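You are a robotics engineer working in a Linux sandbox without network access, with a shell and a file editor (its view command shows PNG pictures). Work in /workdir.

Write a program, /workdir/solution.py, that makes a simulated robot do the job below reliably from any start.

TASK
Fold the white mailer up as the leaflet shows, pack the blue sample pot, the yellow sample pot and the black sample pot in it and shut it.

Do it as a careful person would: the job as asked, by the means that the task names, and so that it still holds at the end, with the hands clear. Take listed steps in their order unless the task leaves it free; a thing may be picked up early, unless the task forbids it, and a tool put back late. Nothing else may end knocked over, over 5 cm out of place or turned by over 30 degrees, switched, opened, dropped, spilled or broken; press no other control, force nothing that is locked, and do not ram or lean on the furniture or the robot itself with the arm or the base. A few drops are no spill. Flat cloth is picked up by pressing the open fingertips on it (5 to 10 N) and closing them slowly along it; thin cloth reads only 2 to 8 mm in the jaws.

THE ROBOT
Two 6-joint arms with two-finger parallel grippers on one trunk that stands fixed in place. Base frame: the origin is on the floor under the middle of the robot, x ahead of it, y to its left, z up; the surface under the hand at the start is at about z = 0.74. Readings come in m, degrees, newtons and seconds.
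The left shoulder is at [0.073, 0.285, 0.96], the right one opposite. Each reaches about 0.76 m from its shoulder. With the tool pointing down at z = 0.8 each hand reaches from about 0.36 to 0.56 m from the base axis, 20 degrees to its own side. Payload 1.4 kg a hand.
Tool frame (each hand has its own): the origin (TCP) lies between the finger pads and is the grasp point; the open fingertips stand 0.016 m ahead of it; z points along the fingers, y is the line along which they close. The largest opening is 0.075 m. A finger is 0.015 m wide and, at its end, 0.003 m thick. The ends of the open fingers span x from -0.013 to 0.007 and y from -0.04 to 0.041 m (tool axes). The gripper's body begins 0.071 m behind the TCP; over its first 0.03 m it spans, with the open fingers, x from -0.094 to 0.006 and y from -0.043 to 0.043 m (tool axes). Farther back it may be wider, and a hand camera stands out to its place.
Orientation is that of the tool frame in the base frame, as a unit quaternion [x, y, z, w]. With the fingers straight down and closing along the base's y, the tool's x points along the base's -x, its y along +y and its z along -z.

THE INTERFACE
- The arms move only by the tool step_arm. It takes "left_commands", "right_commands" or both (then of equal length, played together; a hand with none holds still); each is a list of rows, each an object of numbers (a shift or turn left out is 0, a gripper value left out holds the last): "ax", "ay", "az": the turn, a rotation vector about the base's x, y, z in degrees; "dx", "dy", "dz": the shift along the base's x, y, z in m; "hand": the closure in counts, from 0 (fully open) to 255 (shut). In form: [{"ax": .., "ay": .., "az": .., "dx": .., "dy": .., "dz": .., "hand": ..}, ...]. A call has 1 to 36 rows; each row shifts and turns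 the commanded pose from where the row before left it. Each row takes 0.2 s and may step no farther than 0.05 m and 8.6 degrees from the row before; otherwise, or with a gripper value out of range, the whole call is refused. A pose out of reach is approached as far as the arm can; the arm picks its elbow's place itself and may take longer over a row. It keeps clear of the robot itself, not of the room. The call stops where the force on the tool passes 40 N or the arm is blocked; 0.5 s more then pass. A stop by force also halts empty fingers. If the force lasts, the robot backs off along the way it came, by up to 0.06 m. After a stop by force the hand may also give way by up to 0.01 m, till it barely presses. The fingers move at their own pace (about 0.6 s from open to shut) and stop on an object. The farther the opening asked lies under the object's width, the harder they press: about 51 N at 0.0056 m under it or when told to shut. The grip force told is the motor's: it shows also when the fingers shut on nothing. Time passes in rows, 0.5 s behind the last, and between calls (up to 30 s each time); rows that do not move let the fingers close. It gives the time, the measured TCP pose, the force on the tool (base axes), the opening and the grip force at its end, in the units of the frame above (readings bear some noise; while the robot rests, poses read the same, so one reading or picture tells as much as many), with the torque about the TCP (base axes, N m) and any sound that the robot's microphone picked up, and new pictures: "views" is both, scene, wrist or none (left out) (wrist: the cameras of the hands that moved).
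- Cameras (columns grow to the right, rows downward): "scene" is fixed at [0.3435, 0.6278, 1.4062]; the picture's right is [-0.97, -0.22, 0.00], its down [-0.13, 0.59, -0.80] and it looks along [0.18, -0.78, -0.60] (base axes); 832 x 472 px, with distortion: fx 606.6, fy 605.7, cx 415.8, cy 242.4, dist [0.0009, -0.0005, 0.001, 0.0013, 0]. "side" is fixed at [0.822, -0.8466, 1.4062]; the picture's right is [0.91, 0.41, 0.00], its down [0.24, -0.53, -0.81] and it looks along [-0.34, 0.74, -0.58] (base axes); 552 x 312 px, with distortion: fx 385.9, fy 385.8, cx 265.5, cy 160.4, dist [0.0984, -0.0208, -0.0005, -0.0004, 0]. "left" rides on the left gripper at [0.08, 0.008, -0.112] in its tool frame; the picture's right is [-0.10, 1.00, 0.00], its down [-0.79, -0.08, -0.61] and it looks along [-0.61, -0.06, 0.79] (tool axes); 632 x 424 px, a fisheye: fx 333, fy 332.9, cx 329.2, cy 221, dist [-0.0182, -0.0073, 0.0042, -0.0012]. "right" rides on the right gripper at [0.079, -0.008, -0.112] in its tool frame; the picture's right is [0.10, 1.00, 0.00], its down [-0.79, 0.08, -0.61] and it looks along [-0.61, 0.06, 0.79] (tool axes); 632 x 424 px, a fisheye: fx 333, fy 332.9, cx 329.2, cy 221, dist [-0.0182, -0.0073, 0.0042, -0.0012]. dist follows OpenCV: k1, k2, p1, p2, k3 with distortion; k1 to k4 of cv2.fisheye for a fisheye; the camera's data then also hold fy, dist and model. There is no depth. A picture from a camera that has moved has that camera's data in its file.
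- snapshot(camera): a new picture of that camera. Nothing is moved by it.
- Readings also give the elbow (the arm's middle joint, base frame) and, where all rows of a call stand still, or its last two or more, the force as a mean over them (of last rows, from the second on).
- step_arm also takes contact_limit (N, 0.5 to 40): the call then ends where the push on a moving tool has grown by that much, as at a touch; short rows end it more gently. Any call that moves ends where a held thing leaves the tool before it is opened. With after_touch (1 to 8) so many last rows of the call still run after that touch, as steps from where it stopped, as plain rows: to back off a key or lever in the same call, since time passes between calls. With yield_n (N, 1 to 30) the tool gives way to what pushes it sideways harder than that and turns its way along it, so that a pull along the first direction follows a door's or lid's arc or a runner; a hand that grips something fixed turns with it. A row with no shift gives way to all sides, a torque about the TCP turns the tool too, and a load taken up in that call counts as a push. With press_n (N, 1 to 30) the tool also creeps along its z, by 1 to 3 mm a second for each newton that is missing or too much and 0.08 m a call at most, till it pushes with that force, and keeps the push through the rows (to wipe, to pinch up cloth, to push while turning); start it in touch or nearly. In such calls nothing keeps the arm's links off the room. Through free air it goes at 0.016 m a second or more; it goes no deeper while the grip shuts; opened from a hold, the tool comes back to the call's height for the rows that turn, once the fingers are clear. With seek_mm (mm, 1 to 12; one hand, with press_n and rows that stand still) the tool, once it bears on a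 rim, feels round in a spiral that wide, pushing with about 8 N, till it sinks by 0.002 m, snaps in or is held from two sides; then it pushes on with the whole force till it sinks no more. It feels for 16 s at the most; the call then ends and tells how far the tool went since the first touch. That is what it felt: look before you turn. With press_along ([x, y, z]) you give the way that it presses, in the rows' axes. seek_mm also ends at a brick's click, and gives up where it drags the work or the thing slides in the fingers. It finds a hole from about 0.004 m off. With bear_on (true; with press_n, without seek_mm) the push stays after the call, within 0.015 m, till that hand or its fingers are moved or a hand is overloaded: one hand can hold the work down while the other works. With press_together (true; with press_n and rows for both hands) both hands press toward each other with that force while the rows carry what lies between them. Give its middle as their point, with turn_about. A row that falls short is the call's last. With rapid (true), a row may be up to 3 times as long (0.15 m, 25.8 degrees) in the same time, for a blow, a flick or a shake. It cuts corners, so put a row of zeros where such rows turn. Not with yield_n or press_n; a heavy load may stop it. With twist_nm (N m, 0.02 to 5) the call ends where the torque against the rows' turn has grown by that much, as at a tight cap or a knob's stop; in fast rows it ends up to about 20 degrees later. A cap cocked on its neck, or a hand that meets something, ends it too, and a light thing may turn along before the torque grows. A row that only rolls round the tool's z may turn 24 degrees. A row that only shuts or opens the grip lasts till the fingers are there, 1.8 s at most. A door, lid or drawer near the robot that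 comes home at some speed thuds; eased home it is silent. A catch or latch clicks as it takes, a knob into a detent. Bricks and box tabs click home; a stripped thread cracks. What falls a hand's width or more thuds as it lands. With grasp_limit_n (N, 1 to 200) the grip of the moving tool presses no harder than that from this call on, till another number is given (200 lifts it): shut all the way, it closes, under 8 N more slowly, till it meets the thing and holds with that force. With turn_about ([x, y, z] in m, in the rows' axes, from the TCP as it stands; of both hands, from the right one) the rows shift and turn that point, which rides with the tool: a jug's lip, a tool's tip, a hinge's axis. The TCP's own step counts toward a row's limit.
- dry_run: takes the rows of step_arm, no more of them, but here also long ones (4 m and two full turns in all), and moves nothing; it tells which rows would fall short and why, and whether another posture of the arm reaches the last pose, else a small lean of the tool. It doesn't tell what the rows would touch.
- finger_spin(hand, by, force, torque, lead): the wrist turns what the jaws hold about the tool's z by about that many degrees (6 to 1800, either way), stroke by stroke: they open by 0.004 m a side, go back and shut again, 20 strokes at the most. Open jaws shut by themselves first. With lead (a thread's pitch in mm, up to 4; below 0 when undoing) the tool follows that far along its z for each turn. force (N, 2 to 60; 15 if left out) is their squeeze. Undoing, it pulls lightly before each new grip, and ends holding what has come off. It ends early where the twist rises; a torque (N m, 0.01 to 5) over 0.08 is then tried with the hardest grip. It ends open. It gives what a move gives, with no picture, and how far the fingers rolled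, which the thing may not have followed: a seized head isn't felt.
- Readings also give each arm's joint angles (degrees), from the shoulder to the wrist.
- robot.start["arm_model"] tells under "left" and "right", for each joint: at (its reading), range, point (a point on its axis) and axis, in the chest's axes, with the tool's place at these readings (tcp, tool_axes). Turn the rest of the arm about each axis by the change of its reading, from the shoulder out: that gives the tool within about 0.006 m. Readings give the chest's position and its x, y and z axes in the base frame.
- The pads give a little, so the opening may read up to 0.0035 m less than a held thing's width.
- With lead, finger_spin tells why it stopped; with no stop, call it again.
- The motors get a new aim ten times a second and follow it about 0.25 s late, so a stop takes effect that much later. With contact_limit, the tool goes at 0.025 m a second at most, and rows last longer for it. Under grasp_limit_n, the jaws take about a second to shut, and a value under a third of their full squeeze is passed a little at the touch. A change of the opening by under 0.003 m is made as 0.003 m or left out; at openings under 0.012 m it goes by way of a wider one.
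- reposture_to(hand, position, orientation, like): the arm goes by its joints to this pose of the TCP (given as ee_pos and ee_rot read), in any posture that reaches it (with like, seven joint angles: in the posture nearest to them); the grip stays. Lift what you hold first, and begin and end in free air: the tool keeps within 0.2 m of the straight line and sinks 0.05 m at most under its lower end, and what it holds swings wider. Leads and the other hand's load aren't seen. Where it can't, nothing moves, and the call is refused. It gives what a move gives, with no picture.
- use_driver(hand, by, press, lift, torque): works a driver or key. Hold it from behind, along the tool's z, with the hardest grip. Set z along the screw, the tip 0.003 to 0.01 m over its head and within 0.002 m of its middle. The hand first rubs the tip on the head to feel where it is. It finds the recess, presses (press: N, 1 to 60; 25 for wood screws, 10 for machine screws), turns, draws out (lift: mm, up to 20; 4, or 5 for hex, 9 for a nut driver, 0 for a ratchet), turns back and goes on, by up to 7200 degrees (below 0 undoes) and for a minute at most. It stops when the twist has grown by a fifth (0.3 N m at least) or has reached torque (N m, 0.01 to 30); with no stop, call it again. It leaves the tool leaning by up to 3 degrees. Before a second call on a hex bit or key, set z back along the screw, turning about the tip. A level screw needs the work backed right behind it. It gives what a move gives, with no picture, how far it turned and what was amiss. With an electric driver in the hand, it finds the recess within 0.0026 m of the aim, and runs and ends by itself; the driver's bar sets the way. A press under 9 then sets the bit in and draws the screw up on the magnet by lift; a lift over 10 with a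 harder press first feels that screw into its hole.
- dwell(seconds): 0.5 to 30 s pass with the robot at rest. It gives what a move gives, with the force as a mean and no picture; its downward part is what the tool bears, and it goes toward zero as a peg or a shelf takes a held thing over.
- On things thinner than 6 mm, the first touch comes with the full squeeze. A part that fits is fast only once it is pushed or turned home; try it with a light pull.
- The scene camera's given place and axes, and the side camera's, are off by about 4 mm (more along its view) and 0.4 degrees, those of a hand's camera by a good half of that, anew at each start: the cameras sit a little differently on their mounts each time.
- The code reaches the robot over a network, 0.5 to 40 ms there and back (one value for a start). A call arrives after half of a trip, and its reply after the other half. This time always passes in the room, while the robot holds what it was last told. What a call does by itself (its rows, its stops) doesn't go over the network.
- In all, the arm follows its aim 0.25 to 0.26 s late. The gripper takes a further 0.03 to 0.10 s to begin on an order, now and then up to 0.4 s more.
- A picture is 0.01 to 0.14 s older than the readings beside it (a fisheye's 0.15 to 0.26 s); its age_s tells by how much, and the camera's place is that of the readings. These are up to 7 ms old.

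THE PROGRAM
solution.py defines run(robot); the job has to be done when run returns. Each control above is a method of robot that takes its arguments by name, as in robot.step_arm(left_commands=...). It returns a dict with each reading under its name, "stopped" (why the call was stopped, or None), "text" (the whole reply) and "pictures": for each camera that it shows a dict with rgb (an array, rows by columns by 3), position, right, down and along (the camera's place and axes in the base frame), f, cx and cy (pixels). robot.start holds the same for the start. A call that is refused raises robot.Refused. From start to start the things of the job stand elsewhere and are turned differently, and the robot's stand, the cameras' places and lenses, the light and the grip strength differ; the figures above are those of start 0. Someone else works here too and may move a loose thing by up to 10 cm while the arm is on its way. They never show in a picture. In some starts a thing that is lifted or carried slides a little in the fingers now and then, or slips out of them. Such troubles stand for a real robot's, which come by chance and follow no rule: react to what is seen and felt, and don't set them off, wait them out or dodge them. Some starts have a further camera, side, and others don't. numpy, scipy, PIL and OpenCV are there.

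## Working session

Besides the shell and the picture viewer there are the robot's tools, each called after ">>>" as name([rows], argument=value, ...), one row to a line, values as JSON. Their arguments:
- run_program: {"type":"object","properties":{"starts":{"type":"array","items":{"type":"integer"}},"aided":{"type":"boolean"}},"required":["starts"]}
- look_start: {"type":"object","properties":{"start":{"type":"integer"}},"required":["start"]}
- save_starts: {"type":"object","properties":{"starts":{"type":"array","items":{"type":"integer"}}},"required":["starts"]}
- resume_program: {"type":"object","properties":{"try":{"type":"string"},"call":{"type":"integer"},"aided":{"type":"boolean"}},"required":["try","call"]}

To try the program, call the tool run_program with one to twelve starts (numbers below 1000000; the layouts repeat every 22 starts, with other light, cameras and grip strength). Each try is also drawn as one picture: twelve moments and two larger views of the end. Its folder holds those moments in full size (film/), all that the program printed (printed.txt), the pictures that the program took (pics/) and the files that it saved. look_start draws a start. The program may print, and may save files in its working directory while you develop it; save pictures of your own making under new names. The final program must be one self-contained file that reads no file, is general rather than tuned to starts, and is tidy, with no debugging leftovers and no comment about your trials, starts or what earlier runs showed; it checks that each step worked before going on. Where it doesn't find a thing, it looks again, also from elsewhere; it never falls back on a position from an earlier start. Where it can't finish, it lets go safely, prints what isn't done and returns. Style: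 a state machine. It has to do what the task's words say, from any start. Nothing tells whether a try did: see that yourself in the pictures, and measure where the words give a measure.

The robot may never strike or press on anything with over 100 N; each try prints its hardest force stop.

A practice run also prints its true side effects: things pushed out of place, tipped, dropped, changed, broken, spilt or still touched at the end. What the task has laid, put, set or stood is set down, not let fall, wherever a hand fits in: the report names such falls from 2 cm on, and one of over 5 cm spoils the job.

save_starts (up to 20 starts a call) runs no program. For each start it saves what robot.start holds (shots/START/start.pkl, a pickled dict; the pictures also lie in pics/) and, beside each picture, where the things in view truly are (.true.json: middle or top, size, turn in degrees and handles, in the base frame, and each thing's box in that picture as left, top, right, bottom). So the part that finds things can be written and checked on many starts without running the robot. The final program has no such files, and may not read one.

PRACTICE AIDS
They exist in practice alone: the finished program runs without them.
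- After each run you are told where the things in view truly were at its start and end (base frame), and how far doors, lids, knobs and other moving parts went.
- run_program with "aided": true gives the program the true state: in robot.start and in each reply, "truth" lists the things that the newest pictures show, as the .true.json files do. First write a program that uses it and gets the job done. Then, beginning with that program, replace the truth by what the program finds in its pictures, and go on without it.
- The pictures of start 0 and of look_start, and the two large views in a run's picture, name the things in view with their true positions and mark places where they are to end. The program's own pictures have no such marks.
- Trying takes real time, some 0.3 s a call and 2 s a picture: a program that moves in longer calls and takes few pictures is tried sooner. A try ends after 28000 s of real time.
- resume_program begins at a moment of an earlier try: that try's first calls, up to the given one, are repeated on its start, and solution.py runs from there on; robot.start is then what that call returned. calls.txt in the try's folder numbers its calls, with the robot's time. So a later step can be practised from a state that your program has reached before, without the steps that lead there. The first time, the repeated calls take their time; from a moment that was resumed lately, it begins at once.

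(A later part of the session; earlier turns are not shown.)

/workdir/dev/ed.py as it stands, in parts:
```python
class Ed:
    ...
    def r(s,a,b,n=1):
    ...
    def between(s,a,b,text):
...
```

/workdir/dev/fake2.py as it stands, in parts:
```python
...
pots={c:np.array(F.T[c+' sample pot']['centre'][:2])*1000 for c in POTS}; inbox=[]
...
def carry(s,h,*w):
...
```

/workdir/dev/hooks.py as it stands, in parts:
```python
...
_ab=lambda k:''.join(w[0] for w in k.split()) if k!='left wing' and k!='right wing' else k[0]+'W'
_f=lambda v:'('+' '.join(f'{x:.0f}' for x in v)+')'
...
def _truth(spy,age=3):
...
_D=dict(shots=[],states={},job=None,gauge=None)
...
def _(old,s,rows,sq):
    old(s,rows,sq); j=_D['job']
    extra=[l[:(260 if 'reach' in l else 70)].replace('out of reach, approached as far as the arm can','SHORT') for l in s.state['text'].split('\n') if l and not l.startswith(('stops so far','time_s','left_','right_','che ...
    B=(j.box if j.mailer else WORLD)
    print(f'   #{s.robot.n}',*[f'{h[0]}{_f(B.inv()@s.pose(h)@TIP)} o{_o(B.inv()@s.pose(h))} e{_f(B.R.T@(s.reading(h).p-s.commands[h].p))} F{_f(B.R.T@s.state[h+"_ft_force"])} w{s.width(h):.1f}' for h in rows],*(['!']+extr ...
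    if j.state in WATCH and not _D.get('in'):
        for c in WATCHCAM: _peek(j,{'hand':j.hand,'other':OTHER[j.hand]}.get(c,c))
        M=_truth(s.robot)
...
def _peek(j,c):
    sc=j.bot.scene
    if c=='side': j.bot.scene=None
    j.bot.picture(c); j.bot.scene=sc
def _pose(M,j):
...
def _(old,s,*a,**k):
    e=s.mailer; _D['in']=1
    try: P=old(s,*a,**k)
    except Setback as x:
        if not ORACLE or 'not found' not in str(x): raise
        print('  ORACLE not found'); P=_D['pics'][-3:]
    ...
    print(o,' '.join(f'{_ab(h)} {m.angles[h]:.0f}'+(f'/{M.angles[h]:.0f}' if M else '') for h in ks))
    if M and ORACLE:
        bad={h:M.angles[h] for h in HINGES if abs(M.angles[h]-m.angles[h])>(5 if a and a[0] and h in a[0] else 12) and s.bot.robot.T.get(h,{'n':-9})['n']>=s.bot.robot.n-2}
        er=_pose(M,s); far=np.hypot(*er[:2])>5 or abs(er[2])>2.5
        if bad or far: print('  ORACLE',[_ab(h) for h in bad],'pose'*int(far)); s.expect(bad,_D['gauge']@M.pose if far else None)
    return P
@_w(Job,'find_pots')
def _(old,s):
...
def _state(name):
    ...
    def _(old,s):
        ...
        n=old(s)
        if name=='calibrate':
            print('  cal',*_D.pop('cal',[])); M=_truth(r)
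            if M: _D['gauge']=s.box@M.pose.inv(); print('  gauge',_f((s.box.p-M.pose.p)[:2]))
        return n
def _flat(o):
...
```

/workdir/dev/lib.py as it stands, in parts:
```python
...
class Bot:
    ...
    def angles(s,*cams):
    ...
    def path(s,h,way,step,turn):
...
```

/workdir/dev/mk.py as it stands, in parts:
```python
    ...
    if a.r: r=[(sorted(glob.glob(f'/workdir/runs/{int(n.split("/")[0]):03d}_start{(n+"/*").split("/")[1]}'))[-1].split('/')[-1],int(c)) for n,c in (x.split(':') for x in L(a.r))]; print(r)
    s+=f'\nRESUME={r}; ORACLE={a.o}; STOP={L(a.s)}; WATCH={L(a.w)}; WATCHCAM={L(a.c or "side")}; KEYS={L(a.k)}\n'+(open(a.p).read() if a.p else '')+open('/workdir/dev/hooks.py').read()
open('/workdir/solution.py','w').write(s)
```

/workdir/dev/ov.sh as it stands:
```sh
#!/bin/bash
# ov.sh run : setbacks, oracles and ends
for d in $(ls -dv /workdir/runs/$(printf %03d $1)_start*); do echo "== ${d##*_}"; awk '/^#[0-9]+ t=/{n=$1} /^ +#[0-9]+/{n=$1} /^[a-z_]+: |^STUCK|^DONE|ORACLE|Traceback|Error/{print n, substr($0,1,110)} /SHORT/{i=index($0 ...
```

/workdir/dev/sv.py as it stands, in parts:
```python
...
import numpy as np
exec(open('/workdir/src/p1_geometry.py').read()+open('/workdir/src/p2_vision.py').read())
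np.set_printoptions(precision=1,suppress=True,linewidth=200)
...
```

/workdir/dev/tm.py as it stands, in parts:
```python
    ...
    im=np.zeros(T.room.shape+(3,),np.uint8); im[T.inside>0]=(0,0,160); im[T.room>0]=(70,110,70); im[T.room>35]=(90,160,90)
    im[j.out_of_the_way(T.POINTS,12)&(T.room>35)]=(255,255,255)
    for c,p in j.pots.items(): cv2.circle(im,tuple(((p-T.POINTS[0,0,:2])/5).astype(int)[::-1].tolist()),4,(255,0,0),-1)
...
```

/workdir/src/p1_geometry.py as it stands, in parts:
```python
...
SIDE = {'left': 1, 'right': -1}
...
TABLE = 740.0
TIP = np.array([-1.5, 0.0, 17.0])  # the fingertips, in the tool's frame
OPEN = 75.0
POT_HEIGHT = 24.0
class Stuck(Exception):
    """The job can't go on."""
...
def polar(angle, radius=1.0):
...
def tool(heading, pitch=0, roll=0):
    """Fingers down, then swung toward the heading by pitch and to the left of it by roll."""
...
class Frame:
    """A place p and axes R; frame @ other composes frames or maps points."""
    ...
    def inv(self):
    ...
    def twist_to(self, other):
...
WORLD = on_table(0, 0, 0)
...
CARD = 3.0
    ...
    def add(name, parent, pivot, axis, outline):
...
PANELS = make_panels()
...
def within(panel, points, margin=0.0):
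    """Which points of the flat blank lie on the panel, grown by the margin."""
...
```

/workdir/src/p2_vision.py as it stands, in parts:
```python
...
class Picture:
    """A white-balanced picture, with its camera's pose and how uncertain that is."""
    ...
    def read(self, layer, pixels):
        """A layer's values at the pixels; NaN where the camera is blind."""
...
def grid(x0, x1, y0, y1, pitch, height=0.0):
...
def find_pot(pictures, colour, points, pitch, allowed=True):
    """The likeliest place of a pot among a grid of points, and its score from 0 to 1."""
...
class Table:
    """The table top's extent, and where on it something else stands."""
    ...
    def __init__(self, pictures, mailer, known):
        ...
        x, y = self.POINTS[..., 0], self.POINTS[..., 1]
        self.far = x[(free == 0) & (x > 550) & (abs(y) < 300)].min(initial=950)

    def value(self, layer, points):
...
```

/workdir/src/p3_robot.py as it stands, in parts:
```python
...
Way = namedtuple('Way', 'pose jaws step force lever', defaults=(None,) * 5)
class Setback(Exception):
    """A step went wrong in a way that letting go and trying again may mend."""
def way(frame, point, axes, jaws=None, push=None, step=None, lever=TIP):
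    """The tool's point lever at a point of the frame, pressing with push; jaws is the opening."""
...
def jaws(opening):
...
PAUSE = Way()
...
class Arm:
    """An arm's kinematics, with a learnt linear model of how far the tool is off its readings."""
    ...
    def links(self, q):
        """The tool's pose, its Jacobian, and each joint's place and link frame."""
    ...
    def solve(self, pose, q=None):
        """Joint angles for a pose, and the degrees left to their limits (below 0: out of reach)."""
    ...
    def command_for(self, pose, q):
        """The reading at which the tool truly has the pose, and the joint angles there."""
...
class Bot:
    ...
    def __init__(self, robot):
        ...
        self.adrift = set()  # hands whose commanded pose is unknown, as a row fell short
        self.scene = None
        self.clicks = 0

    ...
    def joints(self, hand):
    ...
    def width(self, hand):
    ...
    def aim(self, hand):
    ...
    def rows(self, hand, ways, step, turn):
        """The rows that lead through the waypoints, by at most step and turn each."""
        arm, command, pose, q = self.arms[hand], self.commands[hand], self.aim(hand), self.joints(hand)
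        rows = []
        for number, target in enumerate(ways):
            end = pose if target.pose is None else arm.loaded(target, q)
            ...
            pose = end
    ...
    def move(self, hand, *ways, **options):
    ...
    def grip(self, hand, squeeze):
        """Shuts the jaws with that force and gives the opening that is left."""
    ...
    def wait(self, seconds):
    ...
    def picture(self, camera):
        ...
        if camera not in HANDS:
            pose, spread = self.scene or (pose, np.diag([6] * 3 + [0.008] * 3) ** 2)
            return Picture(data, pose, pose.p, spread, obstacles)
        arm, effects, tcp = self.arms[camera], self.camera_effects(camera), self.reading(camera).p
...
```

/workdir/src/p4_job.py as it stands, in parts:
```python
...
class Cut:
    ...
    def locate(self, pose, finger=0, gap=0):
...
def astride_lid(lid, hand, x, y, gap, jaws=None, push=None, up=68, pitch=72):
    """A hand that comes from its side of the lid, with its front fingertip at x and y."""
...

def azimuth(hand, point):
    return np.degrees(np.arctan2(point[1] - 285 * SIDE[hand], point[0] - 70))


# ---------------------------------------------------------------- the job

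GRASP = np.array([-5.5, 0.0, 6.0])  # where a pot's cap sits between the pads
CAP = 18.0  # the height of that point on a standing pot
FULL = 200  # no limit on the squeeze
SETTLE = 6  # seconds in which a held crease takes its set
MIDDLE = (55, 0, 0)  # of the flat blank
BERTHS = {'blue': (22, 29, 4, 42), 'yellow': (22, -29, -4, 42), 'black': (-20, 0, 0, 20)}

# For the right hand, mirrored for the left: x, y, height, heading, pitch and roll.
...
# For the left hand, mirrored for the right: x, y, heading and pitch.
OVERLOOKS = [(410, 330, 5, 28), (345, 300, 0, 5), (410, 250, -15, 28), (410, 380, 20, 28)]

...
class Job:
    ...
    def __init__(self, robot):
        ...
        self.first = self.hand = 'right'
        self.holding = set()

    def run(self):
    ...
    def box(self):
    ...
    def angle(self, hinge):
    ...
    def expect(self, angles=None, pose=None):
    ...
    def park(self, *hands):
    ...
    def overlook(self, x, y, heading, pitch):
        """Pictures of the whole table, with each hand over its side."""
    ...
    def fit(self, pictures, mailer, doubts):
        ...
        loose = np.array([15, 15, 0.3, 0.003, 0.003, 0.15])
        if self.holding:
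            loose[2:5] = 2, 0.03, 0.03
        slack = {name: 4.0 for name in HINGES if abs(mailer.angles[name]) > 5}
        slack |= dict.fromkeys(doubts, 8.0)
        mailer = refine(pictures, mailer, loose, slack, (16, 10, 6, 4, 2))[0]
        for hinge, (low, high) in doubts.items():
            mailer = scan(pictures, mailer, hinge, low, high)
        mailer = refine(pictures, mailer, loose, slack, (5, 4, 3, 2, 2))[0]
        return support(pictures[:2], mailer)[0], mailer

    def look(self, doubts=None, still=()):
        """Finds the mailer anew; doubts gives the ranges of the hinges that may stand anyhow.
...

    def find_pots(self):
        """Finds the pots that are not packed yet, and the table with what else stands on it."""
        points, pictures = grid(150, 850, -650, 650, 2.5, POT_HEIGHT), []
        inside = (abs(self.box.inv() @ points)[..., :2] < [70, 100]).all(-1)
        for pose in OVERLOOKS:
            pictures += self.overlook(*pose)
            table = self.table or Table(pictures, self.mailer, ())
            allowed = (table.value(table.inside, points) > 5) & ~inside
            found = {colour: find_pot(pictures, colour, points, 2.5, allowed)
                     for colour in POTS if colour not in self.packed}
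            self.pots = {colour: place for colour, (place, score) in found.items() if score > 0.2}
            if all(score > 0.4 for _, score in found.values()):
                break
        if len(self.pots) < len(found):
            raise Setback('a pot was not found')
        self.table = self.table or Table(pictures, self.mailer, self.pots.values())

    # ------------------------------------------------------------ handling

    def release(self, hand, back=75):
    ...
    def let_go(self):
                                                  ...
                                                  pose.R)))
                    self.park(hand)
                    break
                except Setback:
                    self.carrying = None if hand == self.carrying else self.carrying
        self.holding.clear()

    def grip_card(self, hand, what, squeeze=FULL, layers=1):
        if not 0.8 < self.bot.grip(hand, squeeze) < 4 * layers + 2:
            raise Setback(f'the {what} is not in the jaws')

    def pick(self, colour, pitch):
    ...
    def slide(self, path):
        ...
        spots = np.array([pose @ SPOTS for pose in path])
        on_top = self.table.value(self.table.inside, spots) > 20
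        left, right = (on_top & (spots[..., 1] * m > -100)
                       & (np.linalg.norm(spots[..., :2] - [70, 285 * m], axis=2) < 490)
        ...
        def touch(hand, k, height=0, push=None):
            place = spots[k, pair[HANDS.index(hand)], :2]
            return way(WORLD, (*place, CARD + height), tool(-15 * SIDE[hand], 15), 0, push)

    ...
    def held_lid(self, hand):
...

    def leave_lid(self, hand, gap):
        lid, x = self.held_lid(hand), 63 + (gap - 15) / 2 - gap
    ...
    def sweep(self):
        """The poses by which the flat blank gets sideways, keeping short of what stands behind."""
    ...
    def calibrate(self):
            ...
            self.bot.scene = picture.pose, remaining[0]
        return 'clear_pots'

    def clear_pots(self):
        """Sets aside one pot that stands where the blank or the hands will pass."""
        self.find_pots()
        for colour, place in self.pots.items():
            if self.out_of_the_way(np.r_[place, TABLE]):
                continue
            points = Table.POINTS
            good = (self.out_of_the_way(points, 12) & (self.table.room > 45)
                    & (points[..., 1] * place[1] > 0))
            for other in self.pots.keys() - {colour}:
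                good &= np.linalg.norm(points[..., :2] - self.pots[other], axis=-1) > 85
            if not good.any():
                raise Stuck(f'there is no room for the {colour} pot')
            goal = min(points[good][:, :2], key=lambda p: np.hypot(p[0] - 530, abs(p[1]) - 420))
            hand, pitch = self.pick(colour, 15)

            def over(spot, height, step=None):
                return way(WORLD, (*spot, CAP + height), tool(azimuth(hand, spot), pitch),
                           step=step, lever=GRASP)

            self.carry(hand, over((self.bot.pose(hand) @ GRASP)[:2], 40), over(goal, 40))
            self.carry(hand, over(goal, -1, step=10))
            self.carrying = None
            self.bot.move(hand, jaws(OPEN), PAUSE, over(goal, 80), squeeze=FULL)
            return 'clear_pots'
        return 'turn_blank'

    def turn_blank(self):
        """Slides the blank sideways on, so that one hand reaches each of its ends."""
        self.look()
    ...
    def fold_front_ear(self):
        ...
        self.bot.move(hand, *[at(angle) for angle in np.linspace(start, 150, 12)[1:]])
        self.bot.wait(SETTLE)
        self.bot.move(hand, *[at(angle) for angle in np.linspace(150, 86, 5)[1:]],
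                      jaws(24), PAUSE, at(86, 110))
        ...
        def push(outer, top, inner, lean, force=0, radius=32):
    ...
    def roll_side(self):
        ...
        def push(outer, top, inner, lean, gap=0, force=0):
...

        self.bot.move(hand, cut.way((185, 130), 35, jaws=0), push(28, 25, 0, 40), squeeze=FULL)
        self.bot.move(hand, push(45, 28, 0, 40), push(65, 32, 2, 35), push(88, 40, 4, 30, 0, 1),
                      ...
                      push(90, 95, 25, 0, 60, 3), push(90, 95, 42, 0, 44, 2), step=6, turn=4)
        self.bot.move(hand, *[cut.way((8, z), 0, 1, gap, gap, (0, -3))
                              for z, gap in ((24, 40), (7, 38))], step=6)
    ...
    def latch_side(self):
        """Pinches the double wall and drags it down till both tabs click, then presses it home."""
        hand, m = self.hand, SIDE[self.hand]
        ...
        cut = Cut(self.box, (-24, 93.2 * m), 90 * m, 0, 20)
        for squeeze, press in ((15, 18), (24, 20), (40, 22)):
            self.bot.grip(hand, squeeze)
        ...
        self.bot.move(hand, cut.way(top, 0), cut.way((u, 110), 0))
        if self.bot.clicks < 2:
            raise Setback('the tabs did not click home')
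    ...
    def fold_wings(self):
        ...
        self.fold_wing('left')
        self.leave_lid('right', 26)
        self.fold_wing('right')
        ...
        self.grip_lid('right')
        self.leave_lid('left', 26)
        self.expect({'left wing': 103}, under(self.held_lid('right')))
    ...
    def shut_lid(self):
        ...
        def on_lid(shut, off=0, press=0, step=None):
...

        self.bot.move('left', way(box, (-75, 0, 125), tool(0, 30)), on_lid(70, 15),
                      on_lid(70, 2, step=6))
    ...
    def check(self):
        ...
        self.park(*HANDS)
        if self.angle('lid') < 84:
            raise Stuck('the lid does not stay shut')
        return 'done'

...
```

View /workdir/dev/m1.png

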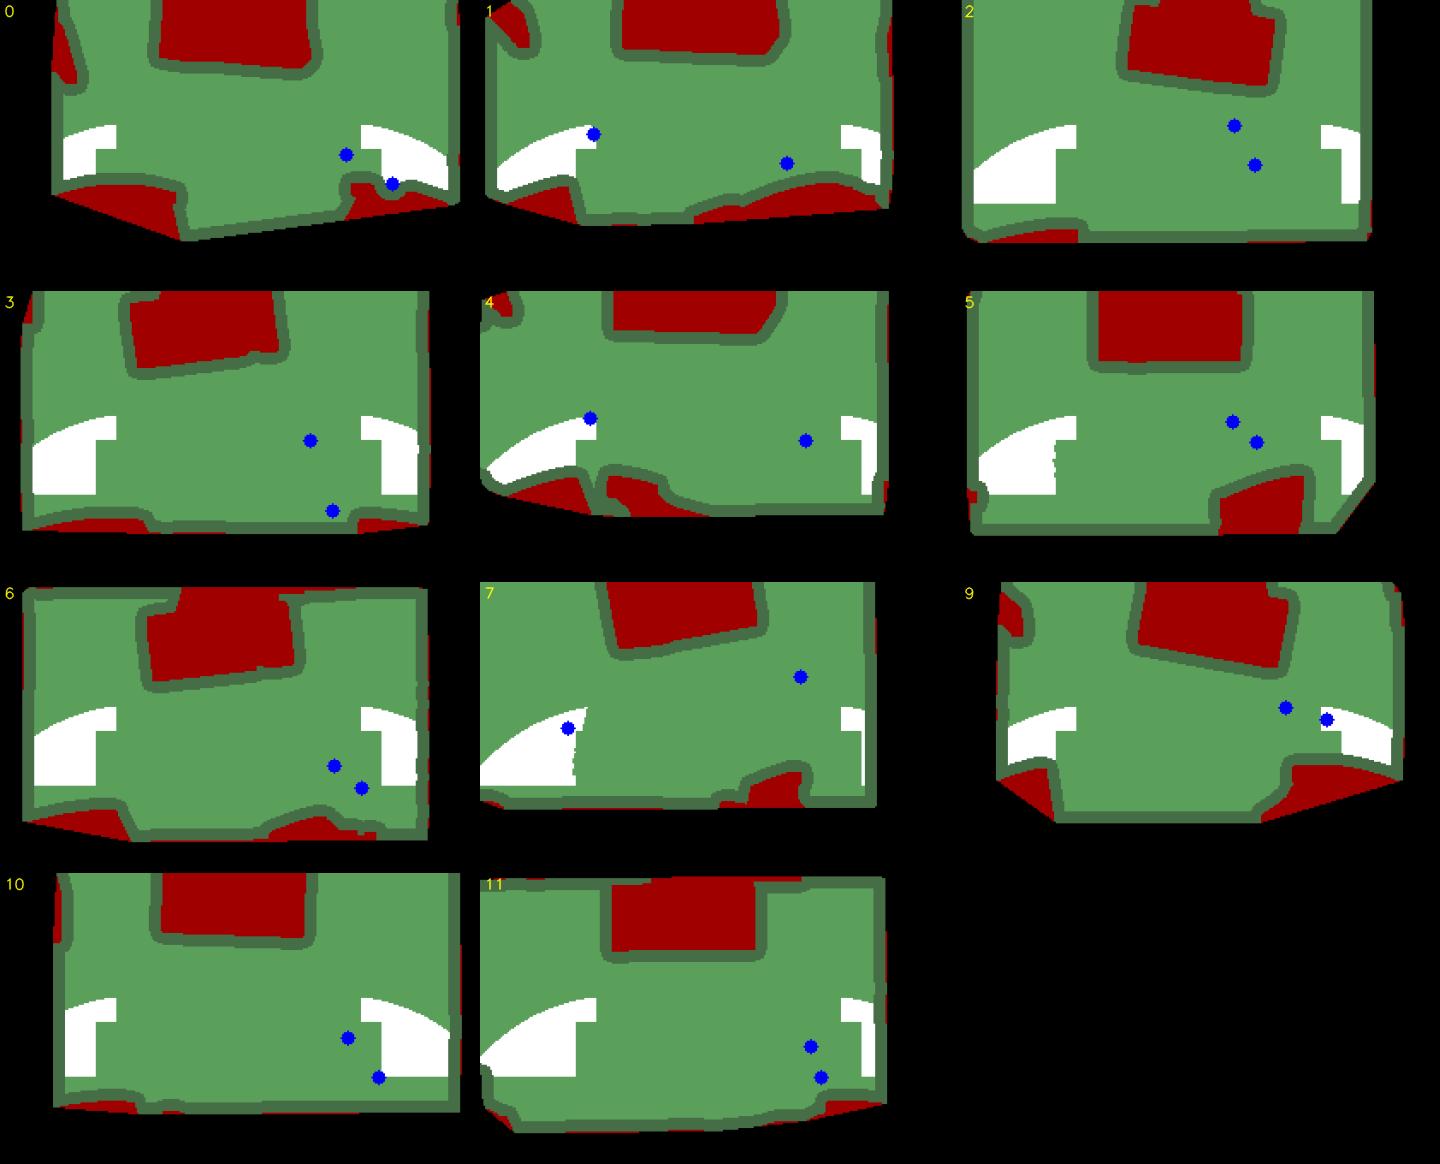

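```bash
cd /workdir; python3 - <<'EOF'
import sys; sys.path.insert(0,'/workdir/dev')
from rm import *
A=Arm(S,'right'); print(np.degrees([A.low,A.high]).round())
for p in (0,10,15,20,25,30,35,42,47,50):
    o=[]
    for z in (18,60,85):
        ok=[]
        for d in range(200,760,5):
            w=way(WORLD,(70+d,-285,z),tool(0,p),lever=GRASP); q,m=A.solve(w.pose,A.solve(way(WORLD,(450,-285,100),tool(0,p)).pose)[0])
            if m>5 and np.linalg.svd(A.links(q)[1][:3,:3])[1][-1]>15: ok.append(d)
        o.append((ok[0],ok[-1]))
    print(p,o)
for x,y,h,p in((340,240,70,10),(330,260,60,12),(320,250,75,15),(345,300,0,5)):
    w=way(WORLD,(x,-y,190),tool(-h,p)); print(x,y,h,p,A.solve(w.pose)[1], np.degrees(A.solve(w.pose)[0]))
EOF
```

```text
[[-148.  -88.    2.  -88.    2. -118.]
 [ 173.  118.  175.   88.  178.  118.]]
0 [(200, 485), (200, 475), (200, 470)]
10 [(200, 525), (200, 520), (200, 515)]
15 [(200, 550), (200, 545), (200, 540)]
20 [(200, 570), (200, 565), (200, 560)]
25 [(200, 590), (200, 585), (200, 580)]
30 [(205, 610), (200, 610), (200, 605)]
35 [(225, 635), (205, 630), (200, 625)]
42 [(255, 660), (245, 655), (225, 655)]
47 [(270, 675), (265, 675), (255, 675)]
50 [(280, 685), (280, 685), (270, 685)]
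340 240 70 10 20.6857021224711 [ 10.1   3.4 107.6  67.3  99.9  80. ]
330 260 60 12 23.661905823167707 [  7.7  -0.4 111.5  64.3 101.1  67.3]
320 250 75 15 19.733509386781062 [ 12.3  -1.5 112.5  68.3 105.   87.2]
345 300 0 5 23.948045132297263 [ -0.    7.6 103.4  64.1  90.   -0. ]
```

```bash
cd /workdir; cat > /tmp/e2.py <<'EOF'
import sys; sys.path.insert(0,'/workdir/dev')
from ed import Ed
with Ed('p3_robot') as e:
    e.r("""        arm, command, pose, q = self.arms[hand], self.commands[hand], self.aim(hand), self.joints(hand)
        rows = []
""","""        arm, command, q = self.arms[hand], self.commands[hand], self.joints(hand)
        pose, rows = self.aim(hand), []
""")
    e.d('reaches','''
    def reaches(self, hand, target):
        """Whether a hand can take the pose, with its camera clear of the robot's chest."""
        arm = self.arms[hand]
        command, q = arm.command_for(target.pose, self.joints(hand))
        return (command @ (89, 0, -121))[0] > 180 and arm.solve(command, q)[1] > 6
''')
    e.r("        self.scene = None\n","")
    e.r("""            pose, spread = self.scene or (pose, np.diag([6] * 3 + [0.008] * 3) ** 2)
            return Picture(data, pose, pose.p, spread, obstacles)""","""            return Picture(data, pose, pose.p, np.diag([6] * 3 + [0.008] * 3) ** 2, obstacles)""")
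with Ed('p2_vision') as e:
    e.r("""        self.far = x[(free == 0) & (x > 550) & (abs(y) < 300)].min(initial=950)
""","""        behind = np.uint8((free == 0) & (x > 550))
        self.far = x[(behind > 0) & (abs(y) < 300)].min(initial=950)
        self.inside *= 1 - cv2.morphologyEx(behind, cv2.MORPH_OPEN, np.ones((17, 17)))
""")
with Ed('p4_job') as e:
    e.r("""OVERLOOKS = [(410, 330, 5, 28), (345, 300, 0, 5), (410, 250, -15, 28), (410, 380, 20, 28)]""",
"""OVERLOOKS = [(330, 260, 60, 12), (410, 330, 5, 28), (345, 300, -20, 5), (410, 250, -15, 28),
             (410, 380, 20, 28)]""")
    e.r('''def azimuth(hand, point):
    return np.degrees(np.arctan2(point[1] - 285 * SIDE[hand], point[0] - 70))
''','''def azimuth(hand, point):
    return np.degrees(np.arctan2(point[1] - 285 * SIDE[hand], point[0] - 70))


def stretch(points):
    """How far points on the table are from the nearer shoulder."""
    return np.hypot(points[..., 0] - 70, abs(points[..., 1]) - 285)


def span(pitch):
    """The stretch at which a hand with that pitch still takes a pot with ease."""
    return 468 + 4.1 * pitch
''')
    e.r("self.holding = set()\n","self.holding, self.rolled = set(), set()\n")
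    e.d('find_pots','''
    def find_pots(self):
        """Finds the pots that are not packed yet, and the table with what else stands on it."""
        points = grid(150, 800, -650, 650, 2.5, POT_HEIGHT)
        inside = (abs(self.box.inv() @ points)[..., :2] < [70, 100]).all(-1)
        pictures = self.overlook(*OVERLOOKS[0])
        for pose in OVERLOOKS[1:]:
            pictures += self.overlook(*pose)
            table = self.table or Table(pictures, self.mailer, ())
            allowed = (table.value(table.inside, points) > 5) & (stretch(points) < 700) & ~inside
            found = {colour: find_pot(pictures, colour, points, 2.5, allowed)
                     for colour in POTS if colour not in self.packed}
            self.pots = {colour: place for colour, (place, score) in found.items() if score > 0.2}
            if all(score > 0.4 for _, score in found.values()):
                break
        if len(self.pots) < len(found):
            raise Setback('a pot was not found')
        self.table = self.table or Table(pictures, self.mailer, self.pots.values())
''')
    e.d('pick','''
    def bearing(self, hand, place, least):
        """A heading, and the lowest pitch from least on, at which a hand can take a pot."""
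        for pitch in range(least, 52, 3):
            for heading in azimuth(hand, place) + np.array([0, 30, -30, 60, -60]):
                if stretch(place) < span(pitch) + 10 and self.bot.reaches(
                        hand, way(WORLD, (*place, 50), tool(heading, pitch), lever=GRASP)):
                    return heading, pitch
        raise Setback('a pot is out of reach')

    def pick(self, colour, least):
        """Takes a pot, after a look from just above it. Gives the hand and its pitch."""
        place = self.pots.pop(colour)
        hand = 'left' if place[1] > 0 else 'right'

        def grasp(back, height, opening=None, step=None):
            return way(WORLD, (*(place - polar(heading, back)), height), tool(heading, pitch),
                       opening, step=step, lever=GRASP)

        for _ in range(4):
            heading, pitch = self.bearing(hand, place, least)
            self.bot.move(hand, grasp(20, 85, OPEN), PAUSE, squeeze=FULL)
            points = grid(*place[0] + [-130, 130], *place[1] + [-130, 130], 1.5, POT_HEIGHT)
            before, (place, score) = place, find_pot([self.bot.picture(hand)], colour, points, 1.5)
            if score < 0.2:
                raise Setback(f'the {colour} pot is not where it was seen')
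            if np.linalg.norm(place - before) < 20:
                break
        self.bot.move(hand, grasp(0, 55), grasp(0, CAP, step=12))
        if not 20 < self.bot.grip(hand, 25) < 47:
            raise Setback(f'the {colour} pot is not in the jaws')
        self.carrying = hand
        return hand, pitch
''')
    e.r("""        on_top = self.table.value(self.table.inside, spots) > 20
""","""        on_top = (self.table.value(self.table.inside, spots) > 20) & (spots[..., 0] > 300)
""")
    e.r("""            return way(WORLD, (*place, CARD + height), tool(-15 * SIDE[hand], 15), 0, push)""",
"""            axes = tool(-15 * SIDE[hand], np.interp(place[0], [300, 380], [3, 15]))
            return way(WORLD, (*place, CARD + height), axes, 0, push)""")
    e.d('leave_lid','''
    def leave_lid(self, hand, x=42.5, gap=26):
        """Opens a hand on the lid, with its front finger at x, and draws it out sideways."""
        lid = self.held_lid(hand)
        y = abs((lid.inv() @ self.bot.pose(hand) @ TIP)[1])
        self.bot.move(hand, astride_lid(lid, hand, x, y, gap, gap), PAUSE,
                      astride_lid(lid, hand, x, 110, gap)._replace(step=12),
                      astride_lid(lid, hand, x, 150, gap, up=85, pitch=55), squeeze=FULL)
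        self.holding.discard(hand)
''')
    e.r("self.leave_lid('right', 26)","self.leave_lid('right')"); e.r("self.leave_lid('left', 26)","self.leave_lid('left')")
    e.d('out_of_the_way','''
    def out_of_the_way(self, points, colour, margin=0):
        """Where a pot is clear of the blank and the hands at work, and within reach for packing."""
        x, y = points[..., 0] - margin, abs(points[..., 1]) - margin
        clear = (x > 370) & (y > np.interp(x, [460, 480, 530, 560], [405, 345, 345, 300]))
        for pose in self.sweep():
            flat = pose.inv() @ points
            clear &= ~np.any([within(panel, flat, 40 + margin) for panel in PANELS.values()], 0)
        return clear & (stretch(points) < span(BERTHS[colour][3]) - margin)
''')
    e.between("""            self.park(hand)
            picture = self.bot.picture('scene')""","    def clear_pots","""            self.park(hand)
            if good < 7:
                return 'survey'
        before = self.box
        self.look()
        shift = before.twist_to(self.box)
        unmoved = np.linalg.norm(shift[:3]) < 4 and abs(np.degrees(shift[5])) < 1.2
        return 'clear_pots' if unmoved else 'survey'

""")
    e.d('clear_pots','''
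    def clear_pots(self):
        """Sets aside one pot that stands where the blank or the hands will pass."""
        self.find_pots()
        for colour in sorted(self.pots, key=lambda colour: self.pots[colour][0]):
            place = self.pots[colour]
            if self.out_of_the_way(np.r_[place, TABLE], colour):
                continue
            points = Table.POINTS
            good = (self.out_of_the_way(points, colour, 12) & (self.table.room > 35)
                    & (points[..., 1] * place[1] > 0) & (stretch(points) < span(15)))
            for other in self.pots.keys() - {colour}:
                good &= np.linalg.norm(points[..., :2] - self.pots[other], axis=-1) > 78
            if not good.any():
                continue
            goal = min(points[good][:, :2], key=lambda p: np.hypot(p[0] - 585, abs(p[1]) - 395))
            hand, pitch = self.pick(colour, 15)

            def over(height, step=None):
                return way(WORLD, (*goal, CAP + height), tool(azimuth(hand, goal), pitch),
                           step=step, lever=GRASP)

            self.carry(hand, Way(Frame((0, 0, 40)) @ self.bot.pose(hand)), over(40))
            self.carry(hand, over(-1, step=10))
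            self.carrying = None
            self.bot.move(hand, jaws(OPEN), PAUSE, over(80), squeeze=FULL)
            return 'clear_pots'
        return 'turn_blank'
''')
    e.between("""        self.bot.move(hand, cut.way((185, 130), 35, jaws=0), push(28""","""        self.bot.move(hand, *[cut.way((8, z)""","""        if hand in self.rolled:
            # The flap has sprung back curled: stand it up between the open jaws.
            self.bot.move(hand, cut.way((64, 120), 0, 1, OPEN, OPEN), cut.way((64, 52), 0, 1, OPEN),
                          squeeze=FULL)
            self.bot.move(hand, cut.way((2, 52), 0, 1, OPEN), cut.way((2, 56), 25, 1, OPEN),
                          cut.way((2, 56), 25, 1, 44, 44), step=10, turn=5)
        else:
            self.bot.move(hand, cut.way((185, 130), 35, jaws=0), push(28, 25, 0, 40), squeeze=FULL)
            self.bot.move(hand, push(45, 28, 0, 40), push(65, 32, 2, 35), push(88, 40, 4, 30, 0, 1),
                          step=12)
            self.bot.move(hand, push(90, 58, 8, 12, 40, 1.5), push(90, 88, 10, 0, 64, 2),
                          push(90, 95, 25, 0, 60, 3), step=6, turn=4)
        self.rolled.add(hand)
        self.expect({hand + ' wall top': 50, hand + ' inner wall': 62})
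        self.bot.move(hand, push(90, 95, 42, 0, 44, 2), step=6, turn=4)
""")
    e.between("""        for squeeze, press in ((15, 18)""","""        if self.bot.clicks < 2:""","""        for squeeze in (11, 14, 8, 18, 6):
            self.bot.grip(hand, squeeze)
            u, z = cut.locate(self.bot.pose(hand))
            # Rocking makes the outer pad slip, so that the inner one draws the tabs down.
            self.bot.move(hand, *[
                cut.way((u, z - drop), 0, push=(0, -press), pitch=pitch)
                for drop, press, pitch in ((5, 10, 20), (8, 15, 13), (10, 16, 21), (11, 16, 14))],
                step=5, turn=3)
            self.bot.move(hand, cut.way((u, cut.locate(self.bot.pose(hand))[1] + 4), 0))
            if self.bot.clicks >= 2:
                break
            self.bot.move(hand, jaws(14), PAUSE, cut.way((u, 28), 0), squeeze=FULL)
        self.bot.move(hand, jaws(26), PAUSE, cut.way((u, 110), 0), squeeze=FULL)
""")
    e.r("Pinches the double wall and drags it down till both tabs click, then presses it home.","Pinches the double wall and drags it down till both tabs click.")
    e.between("""        self.bot.move('left', way(box, (-75, 0, 125)""","""        self.bot.wait(SETTLE)
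        self.bot.move('left', on_lid(90)""","""        if self.holding:
            self.bot.move('left', way(box, (-75, 0, 125), tool(0, 30)), on_lid(70, 15),
                          on_lid(70, press=1.5, step=6))
            self.leave_lid('right', 49, 36)
        else:
            self.bot.move('left', on_lid(self.angle('lid'), 50), on_lid(self.angle('lid'), 10))
        self.bot.move('left', *[on_lid(shut, press=2) for shut in (75, 80, 85)],
                      on_lid(90, press=8), step=5)
""")
    e.r("""        if self.angle('lid') < 84:
            raise Stuck('the lid does not stay shut')
        return 'done'""","""        if self.angle('lid') < 60:
            raise Stuck('the lid has sprung open')
        return 'done' if self.angle('lid') > 85 else 'shut_lid'""")
s=open('/workdir/dev/hooks.py').read()
s=s.replace("""    sc=j.bot.scene
    if c=='side': j.bot.scene=None
    j.bot.picture(c); j.bot.scene=sc""","    j.bot.picture(c)")
s=s.replace("""w{s.width(h):.1f}' for h in rows]""","""w{s.width(h):.1f}'+(f' g{s.state[h+"_finger_force"]:.0f}' if j.state=='latch_side' else '') for h in rows]""")
s=s.replace("""        if name=='calibrate':
            print('  cal',*_D.pop('cal',[])); M=_truth(r)
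            if M: _D['gauge']=s.box@M.pose.inv(); print('  gauge',_f((s.box.p-M.pose.p)[:2]))
""","""        if name=='survey': _D['gauge']=None
        if name=='calibrate':
            print('  cal',*_D.pop('cal',[])); M=_truth(r)
            if M: _D['gauge']=s.box@M.pose.inv(); print('  gauge',_f((s.box.p-M.pose.p)[:2]))
""")
s=s.replace("    if M and ORACLE:\n","    if M and ORACLE and _D['gauge']:\n")
open('/workdir/dev/hooks.py','w').write(s)
EOF
python3 /tmp/e2.py; python3 dev/mk.py -s tuck_in; awk 'length>100' src/*.py; for s in 12 16 17 7; do echo == $s; timeout 280 python3 dev/fake2.py $s 2>&1 | cut -c1-200 | tail -12; done
```

```text
== 12
#395 t=615 real=19 == tuck_in right #395 t=615 real=19 end 
== 16
#380 t=601 real=18 == tuck_in right #380 t=601 real=18 end 
== 17
#418 t=641 real=20 == tuck_in right #418 t=641 real=20 end 
== 7
#403 t=625 real=19 == tuck_in left #403 t=625 real=19 end 
```

```bash
cd /workdir; python3 - <<'EOF'
s=open('/workdir/dev/hooks.py').read()
s=s.replace("    if M and ORACLE and _D['gauge']:\n","    if M and _D['gauge']:\n")
s=s.replace("if bad or far: print('  ORACLE',[_ab(h) for h in bad],'pose'*int(far)); s.expect(bad,_D['gauge']@M.pose if far else None)",
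"""show=[f'{_ab(h)} {m.angles[h]:.0f}/{a:.0f}' for h,a in bad.items() if not(h.endswith(('inner wall','wall top')) and a>60)]
        if show or far: print('  ORACLE' if ORACLE else '  MISFIT',*show,f'pose{er}'*int(far))
        if (bad or far) and ORACLE: s.expect(bad,_D['gauge']@M.pose if far else None)""")
open('/workdir/dev/hooks.py','w').write(s)
s=open('/workdir/dev/ov.sh').read().replace('|ORACLE|','|ORACLE|MISFIT|'); open('/workdir/dev/ov.sh','w').write(s)
EOF
python3 dev/mk.py -w shut_lid -c scene -k l,tf,lW,rW
```

```text
(no output)
```

>>> run_program(starts=[12,13,14,15,16,17,18,19,20,21,1,10], aided=true)

```text
start 12: the program ran to its end; ended at 852 s after 488 calls; force stops 0; side effects: none; picture: runs/086_start12/film.png
truly, at the start (base frame, m): white mailer middle [0.444, 0.037, 0.741], turned -73.0 degrees; blue sample pot middle [0.575, 0.356, 0.752], turned 16.0 degrees; white mailer inside top [0.447, 0.038, 0.743], turned -73.0 degrees; yellow sample pot middle [0.63, -0.191, 0.752], turned -87.0 degrees; black sample pot middle [0.718, -0.178, 0.752], turned 21.0 degrees; white mailer left front ear middle [0.322, 0.124, 0.741], turned to -0.0 degrees (shut 90.0, open 0.0); white mailer left outer wall middle [0.408, 0.157, 0.741], turned to 0.0 degrees (shut 90.0, open 0.0); white mailer left wall top middle [0.398, 0.191, 0.741], turned to 0.0 degrees (shut 90.0, open 0.0); white mailer left inner wall middle [0.388, 0.223, 0.741], turned to 0.0 degrees (shut 90.0, open 0.0); white mailer front wall middle [0.355, 0.011, 0.741], turned to 0.0 degrees (shut 90.0, open 0.0); white mailer left back ear middle [0.498, 0.176, 0.741], turned to 0.0 degrees (shut 90.0, open 0.0); white mailer back wall middle [0.533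, 0.064, 0.741], turned to -0.0 degrees (shut 90.0, open 0.0); white mailer right front ear middle [0.389, -0.101, 0.741], turned to -0.0 degrees (shut 90.0, open 0.0); white mailer right outer wall middle [0.479, -0.083, 0.741], turned to 0.0 degrees (shut 90.0, open 0.0); white mailer left lid wing middle [0.591, 0.191, 0.741], turned to 0.0 degrees (shut 90.0, open 0.0); white mailer right wall top middle [0.489, -0.116, 0.741], turned to 0.0 degrees (shut 90.0, open 0.0)
truly, at the end (base frame, m): white mailer middle [0.447, 0.04, 0.741], turned -81.0 degrees; blue sample pot middle [0.457, 0.07, 0.755], turned 21.0 degrees; white mailer inside top [0.451, 0.041, 0.743], turned -81.0 degrees; yellow sample pot middle [0.464, 0.014, 0.755], turned -92.0 degrees; black sample pot middle [0.419, 0.034, 0.755], turned 19.0 degrees; white mailer left wall top middle [0.433, 0.129, 0.805], turned to 80.3 degrees (shut 90.0, open 0.0); white mailer left front ear middle [0.399, 0.124, 0.772], turned to 89.5 degrees (shut 90.0, open 0.0); white mailer left outer wall middle [0.432, 0.132, 0.773], turned to 89.6 degrees (shut 90.0, open 0.0); white mailer left inner wall middle [0.433, 0.125, 0.775], turned to 98.9 degrees (shut 90.0, open 0.0); white mailer left lid wing middle [0.435, 0.116, 0.779], turned to 103.2 degrees (shut 90.0, open 0.0); white mailer left back ear middle [0.466, 0.134, 0.771], turned to 89.6 degrees (shut 90.0, open 0.0); white mailer lid middle [0.447, 0.04, 0.802], turned to 91.0 degrees (shut 90.0, open 0.0); white mailer front wall middle [0.385, 0.03, 0.773], turned to 89.2 degrees (shut 90.0, open 0.0); white mailer tuck flap middle [0.388, 0.031, 0.772], turned to 88.6 degrees (shut 90.0, open 0.0); white mailer right front ear middle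 [0.427, -0.054, 0.772], turned to 89.5 degrees (shut 90.0, open 0.0); white mailer right wall top middle [0.461, -0.049, 0.805], turned to 80.8 degrees (shut 90.0, open 0.0)
truly, parts that move: white mailer left front ear turns from 90 (shut) to 0 (open) degrees: -0 at the start, -23.8 to 151.3 on the way, 89.5 at the end; white mailer left outer wall turns from 90 (shut) to 0 (open) degrees: 0 at the start, -1.9 to 90.4 on the way, 89.6 at the end; white mailer left wall top turns from 90 (shut) to 0 (open) degrees: 0 at the start, 0 to 98.1 on the way, 80.3 at the end; white mailer left inner wall turns from 90 (shut) to 0 (open) degrees: 0 at the start, 0 to 110.7 on the way, 98.9 at the end; white mailer front wall turns from 90 (shut) to 0 (open) degrees: 0 at the start, 0 to 146.6 on the way, 89.2 at the end; white mailer left back ear turns from 90 (shut) to 0 (open) degrees: 0 at the start, 0 to 153.5 on the way, 89.6 at the end; white mailer back wall turns from 90 (shut) to 0 (open) degrees: -0 at the start, -0.5 to 91.2 on the way, 91.2 at the end; white mailer right front ear turns from 90 (shut) to 0 (open) degrees: -0 at the start, -23.8 to 149.6 on the way, 89.5 at the end
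DONE #488 t=852 real=1232 end

start 13: the program ran to its end; ended at 862 s after 482 calls; force stops 0; side effects: none; picture: runs/086_start13/film.png
truly, at the start (base frame, m): white mailer middle [0.372, -0.089, 0.741], turned -84.0 degrees; blue sample pot middle [0.261, 0.186, 0.752], turned 117.0 degrees; white mailer inside top [0.376, -0.089, 0.743], turned -84.0 degrees; yellow sample pot middle [0.3, -0.402, 0.752], turned 123.0 degrees; black sample pot middle [0.395, -0.406, 0.752], turned 128.0 degrees; white mailer right inner wall middle [0.392, -0.282, 0.741], turned to 0.0 degrees (shut 90.0, open 0.0); white mailer right wall top middle [0.389, -0.248, 0.741], turned to 0.0 degrees (shut 90.0, open 0.0); white mailer right outer wall middle [0.385, -0.214, 0.741], turned to 0.0 degrees (shut 90.0, open 0.0); white mailer left front ear middle [0.268, 0.018, 0.741], turned to -0.0 degrees (shut 90.0, open 0.0); white mailer right front ear middle [0.293, -0.216, 0.741], turned to -0.0 degrees (shut 90.0, open 0.0); white mailer left outer wall middle [0.358, 0.035, 0.741], turned to 0.0 degrees (shut 90.0, open 0.0); white mailer left wall top middle [0.355, 0.07, 0.741], turned to 0.0 degrees (shut 90.0, open 0.0); white mailer front wall middle [0.279, -0.099, 0.741], turned to 0.0 degrees (shut 90.0, open 0.0); white mailer left inner wall middle [0.351, 0.104, 0.741], turned to 0.0 degrees (shut 90.0, open 0.0); white mailer right back ear middle [0.475, -0.196, 0.741], turned to 0.0 degrees (shut 90.0, open 0.0); white mailer left back ear middle [0.45, 0.037, 0.741], turned to 0.0 degrees (shut 90.0, open 0.0)
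truly, at the end (base frame, m): white mailer middle [0.439, 0.045, 0.741], turned -83.0 degrees; blue sample pot middle [0.449, 0.075, 0.755], turned -176.0 degrees; white mailer inside top [0.443, 0.046, 0.743], turned -83.0 degrees; yellow sample pot middle [0.454, 0.019, 0.755], turned 153.0 degrees; black sample pot middle [0.411, 0.039, 0.755], turned 155.0 degrees; white mailer left wall top middle [0.428, 0.135, 0.805], turned to 81.5 degrees (shut 90.0, open 0.0); white mailer left front ear middle [0.393, 0.13, 0.772], turned to 89.5 degrees (shut 90.0, open 0.0); white mailer left outer wall middle [0.427, 0.138, 0.773], turned to 89.6 degrees (shut 90.0, open 0.0); white mailer left inner wall middle [0.428, 0.131, 0.774], turned to 97.8 degrees (shut 90.0, open 0.0); white mailer left lid wing middle [0.429, 0.121, 0.779], turned to 103.2 degrees (shut 90.0, open 0.0); white mailer left back ear middle [0.461, 0.139, 0.771], turned to 89.6 degrees (shut 90.0, open 0.0); white mailer lid middle [0.439, 0.045, 0.802], turned to 91.1 degrees (shut 90.0, open 0.0); white mailer front wall middle [0.377, 0.038, 0.773], turned to 89.2 degrees (shut 90.0, open 0.0); white mailer tuck flap middle [0.38, 0.038, 0.772], turned to 88.5 degrees (shut 90.0, open 0.0); white mailer right front ear middle [0.416, -0.048, 0.772], turned to 89.6 degrees (shut 90.0, open 0.0); white mailer right wall top middle [0.45, -0.044, 0.805], turned to 79.7 degrees (shut 90.0, open 0.0)
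truly, parts that move: white mailer right inner wall turns from 90 (shut) to 0 (open) degrees: 0 at the start, 0 to 107 on the way, 99.5 at the end; white mailer right wall top turns from 90 (shut) to 0 (open) degrees: 0 at the start, 0 to 98.3 on the way, 79.7 at the end; white mailer right outer wall turns from 90 (shut) to 0 (open) degrees: 0 at the start, 0 to 90.4 on the way, 89.6 at the end; white mailer left front ear turns from 90 (shut) to 0 (open) degrees: -0 at the start, -27.8 to 148.5 on the way, 89.5 at the end; white mailer right front ear turns from 90 (shut) to 0 (open) degrees: -0 at the start, -27.8 to 149.5 on the way, 89.6 at the end; white mailer left outer wall turns from 90 (shut) to 0 (open) degrees: 0 at the start, -0.1 to 90.4 on the way, 89.6 at the end; white mailer left wall top turns from 90 (shut) to 0 (open) degrees: 0 at the start, 0 to 98.3 on the way, 81.5 at the end; white mailer front wall turns from 90 (shut) to 0 (open) degrees: 0 at the start, 0 to 148.3 on the way, 89.2 at the end
DONE #482 t=862 real=1276 end

start 14: the program ran to its end; ended at 1016 s after 576 calls; force stops 0; side effects: none; picture: runs/086_start14/film.png
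truly, at the start (base frame, m): white mailer middle [0.505, 0.151, 0.741], turned 147.0 degrees; blue sample pot middle [0.425, 0.482, 0.752], turned 77.0 degrees; white mailer inside top [0.503, 0.148, 0.743], turned 147.0 degrees; yellow sample pot middle [0.349, -0.338, 0.752], turned -98.0 degrees; black sample pot middle [0.583, -0.189, 0.752], turned 148.0 degrees; white mailer tuck flap middle [0.356, -0.077, 0.741], turned to -0.0 degrees (shut 90.0, open 0.0); white mailer right lid wing middle [0.315, 0.053, 0.741], turned to 0.0 degrees (shut 90.0, open 0.0); white mailer lid middle [0.404, -0.003, 0.741], turned to -0.0 degrees (shut 90.0, open 0.0); white mailer right back ear middle [0.356, 0.138, 0.741], turned to 0.0 degrees (shut 90.0, open 0.0); white mailer right inner wall middle [0.342, 0.257, 0.741], turned to 0.0 degrees (shut 90.0, open 0.0); white mailer right wall top middle [0.371, 0.238, 0.741], turned to 0.0 degrees (shut 90.0, open 0.0); white mailer right outer wall middle [0.4, 0.219, 0.741], turned to 0.0 degrees (shut 90.0, open 0.0); white mailer left lid wing middle [0.492, -0.062, 0.741], turned to 0.0 degrees (shut 90.0, open 0.0); white mailer back wall middle [0.454, 0.073, 0.741], turned to -0.0 degrees (shut 90.0, open 0.0); white mailer right front ear middle [0.456, 0.292, 0.741], turned to -0.0 degrees (shut 90.0, open 0.0); white mailer left back ear middle [0.553, 0.01, 0.741], turned to 0.0 degrees (shut 90.0, open 0.0)
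truly, at the end (base frame, m): white mailer middle [0.454, 0.046, 0.741], turned -80.0 degrees; blue sample pot middle [0.468, 0.078, 0.755], turned 62.0 degrees; white mailer inside top [0.458, 0.047, 0.743], turned -80.0 degrees; yellow sample pot middle [0.48, 0.019, 0.755], turned -82.0 degrees; black sample pot middle [0.432, 0.038, 0.755], turned 146.0 degrees; white mailer left wall top middle [0.439, 0.135, 0.805], turned to 80.8 degrees (shut 90.0, open 0.0); white mailer left front ear middle [0.405, 0.129, 0.772], turned to 89.5 degrees (shut 90.0, open 0.0); white mailer left outer wall middle [0.438, 0.138, 0.773], turned to 89.6 degrees (shut 90.0, open 0.0); white mailer left inner wall middle [0.439, 0.131, 0.775], turned to 98.5 degrees (shut 90.0, open 0.0); white mailer left lid wing middle [0.441, 0.121, 0.779], turned to 103.3 degrees (shut 90.0, open 0.0); white mailer left back ear middle [0.472, 0.14, 0.771], turned to 89.6 degrees (shut 90.0, open 0.0); white mailer lid middle [0.454, 0.046, 0.802], turned to 91.0 degrees (shut 90.0, open 0.0); white mailer front wall middle [0.393, 0.035, 0.773], turned to 89.2 degrees (shut 90.0, open 0.0); white mailer tuck flap middle [0.396, 0.036, 0.772], turned to 88.6 degrees (shut 90.0, open 0.0); white mailer right front ear middle [0.435, -0.049, 0.772], turned to 89.5 degrees (shut 90.0, open 0.0); white mailer right wall top middle [0.469, -0.043, 0.805], turned to 80.4 degrees (shut 90.0, open 0.0)
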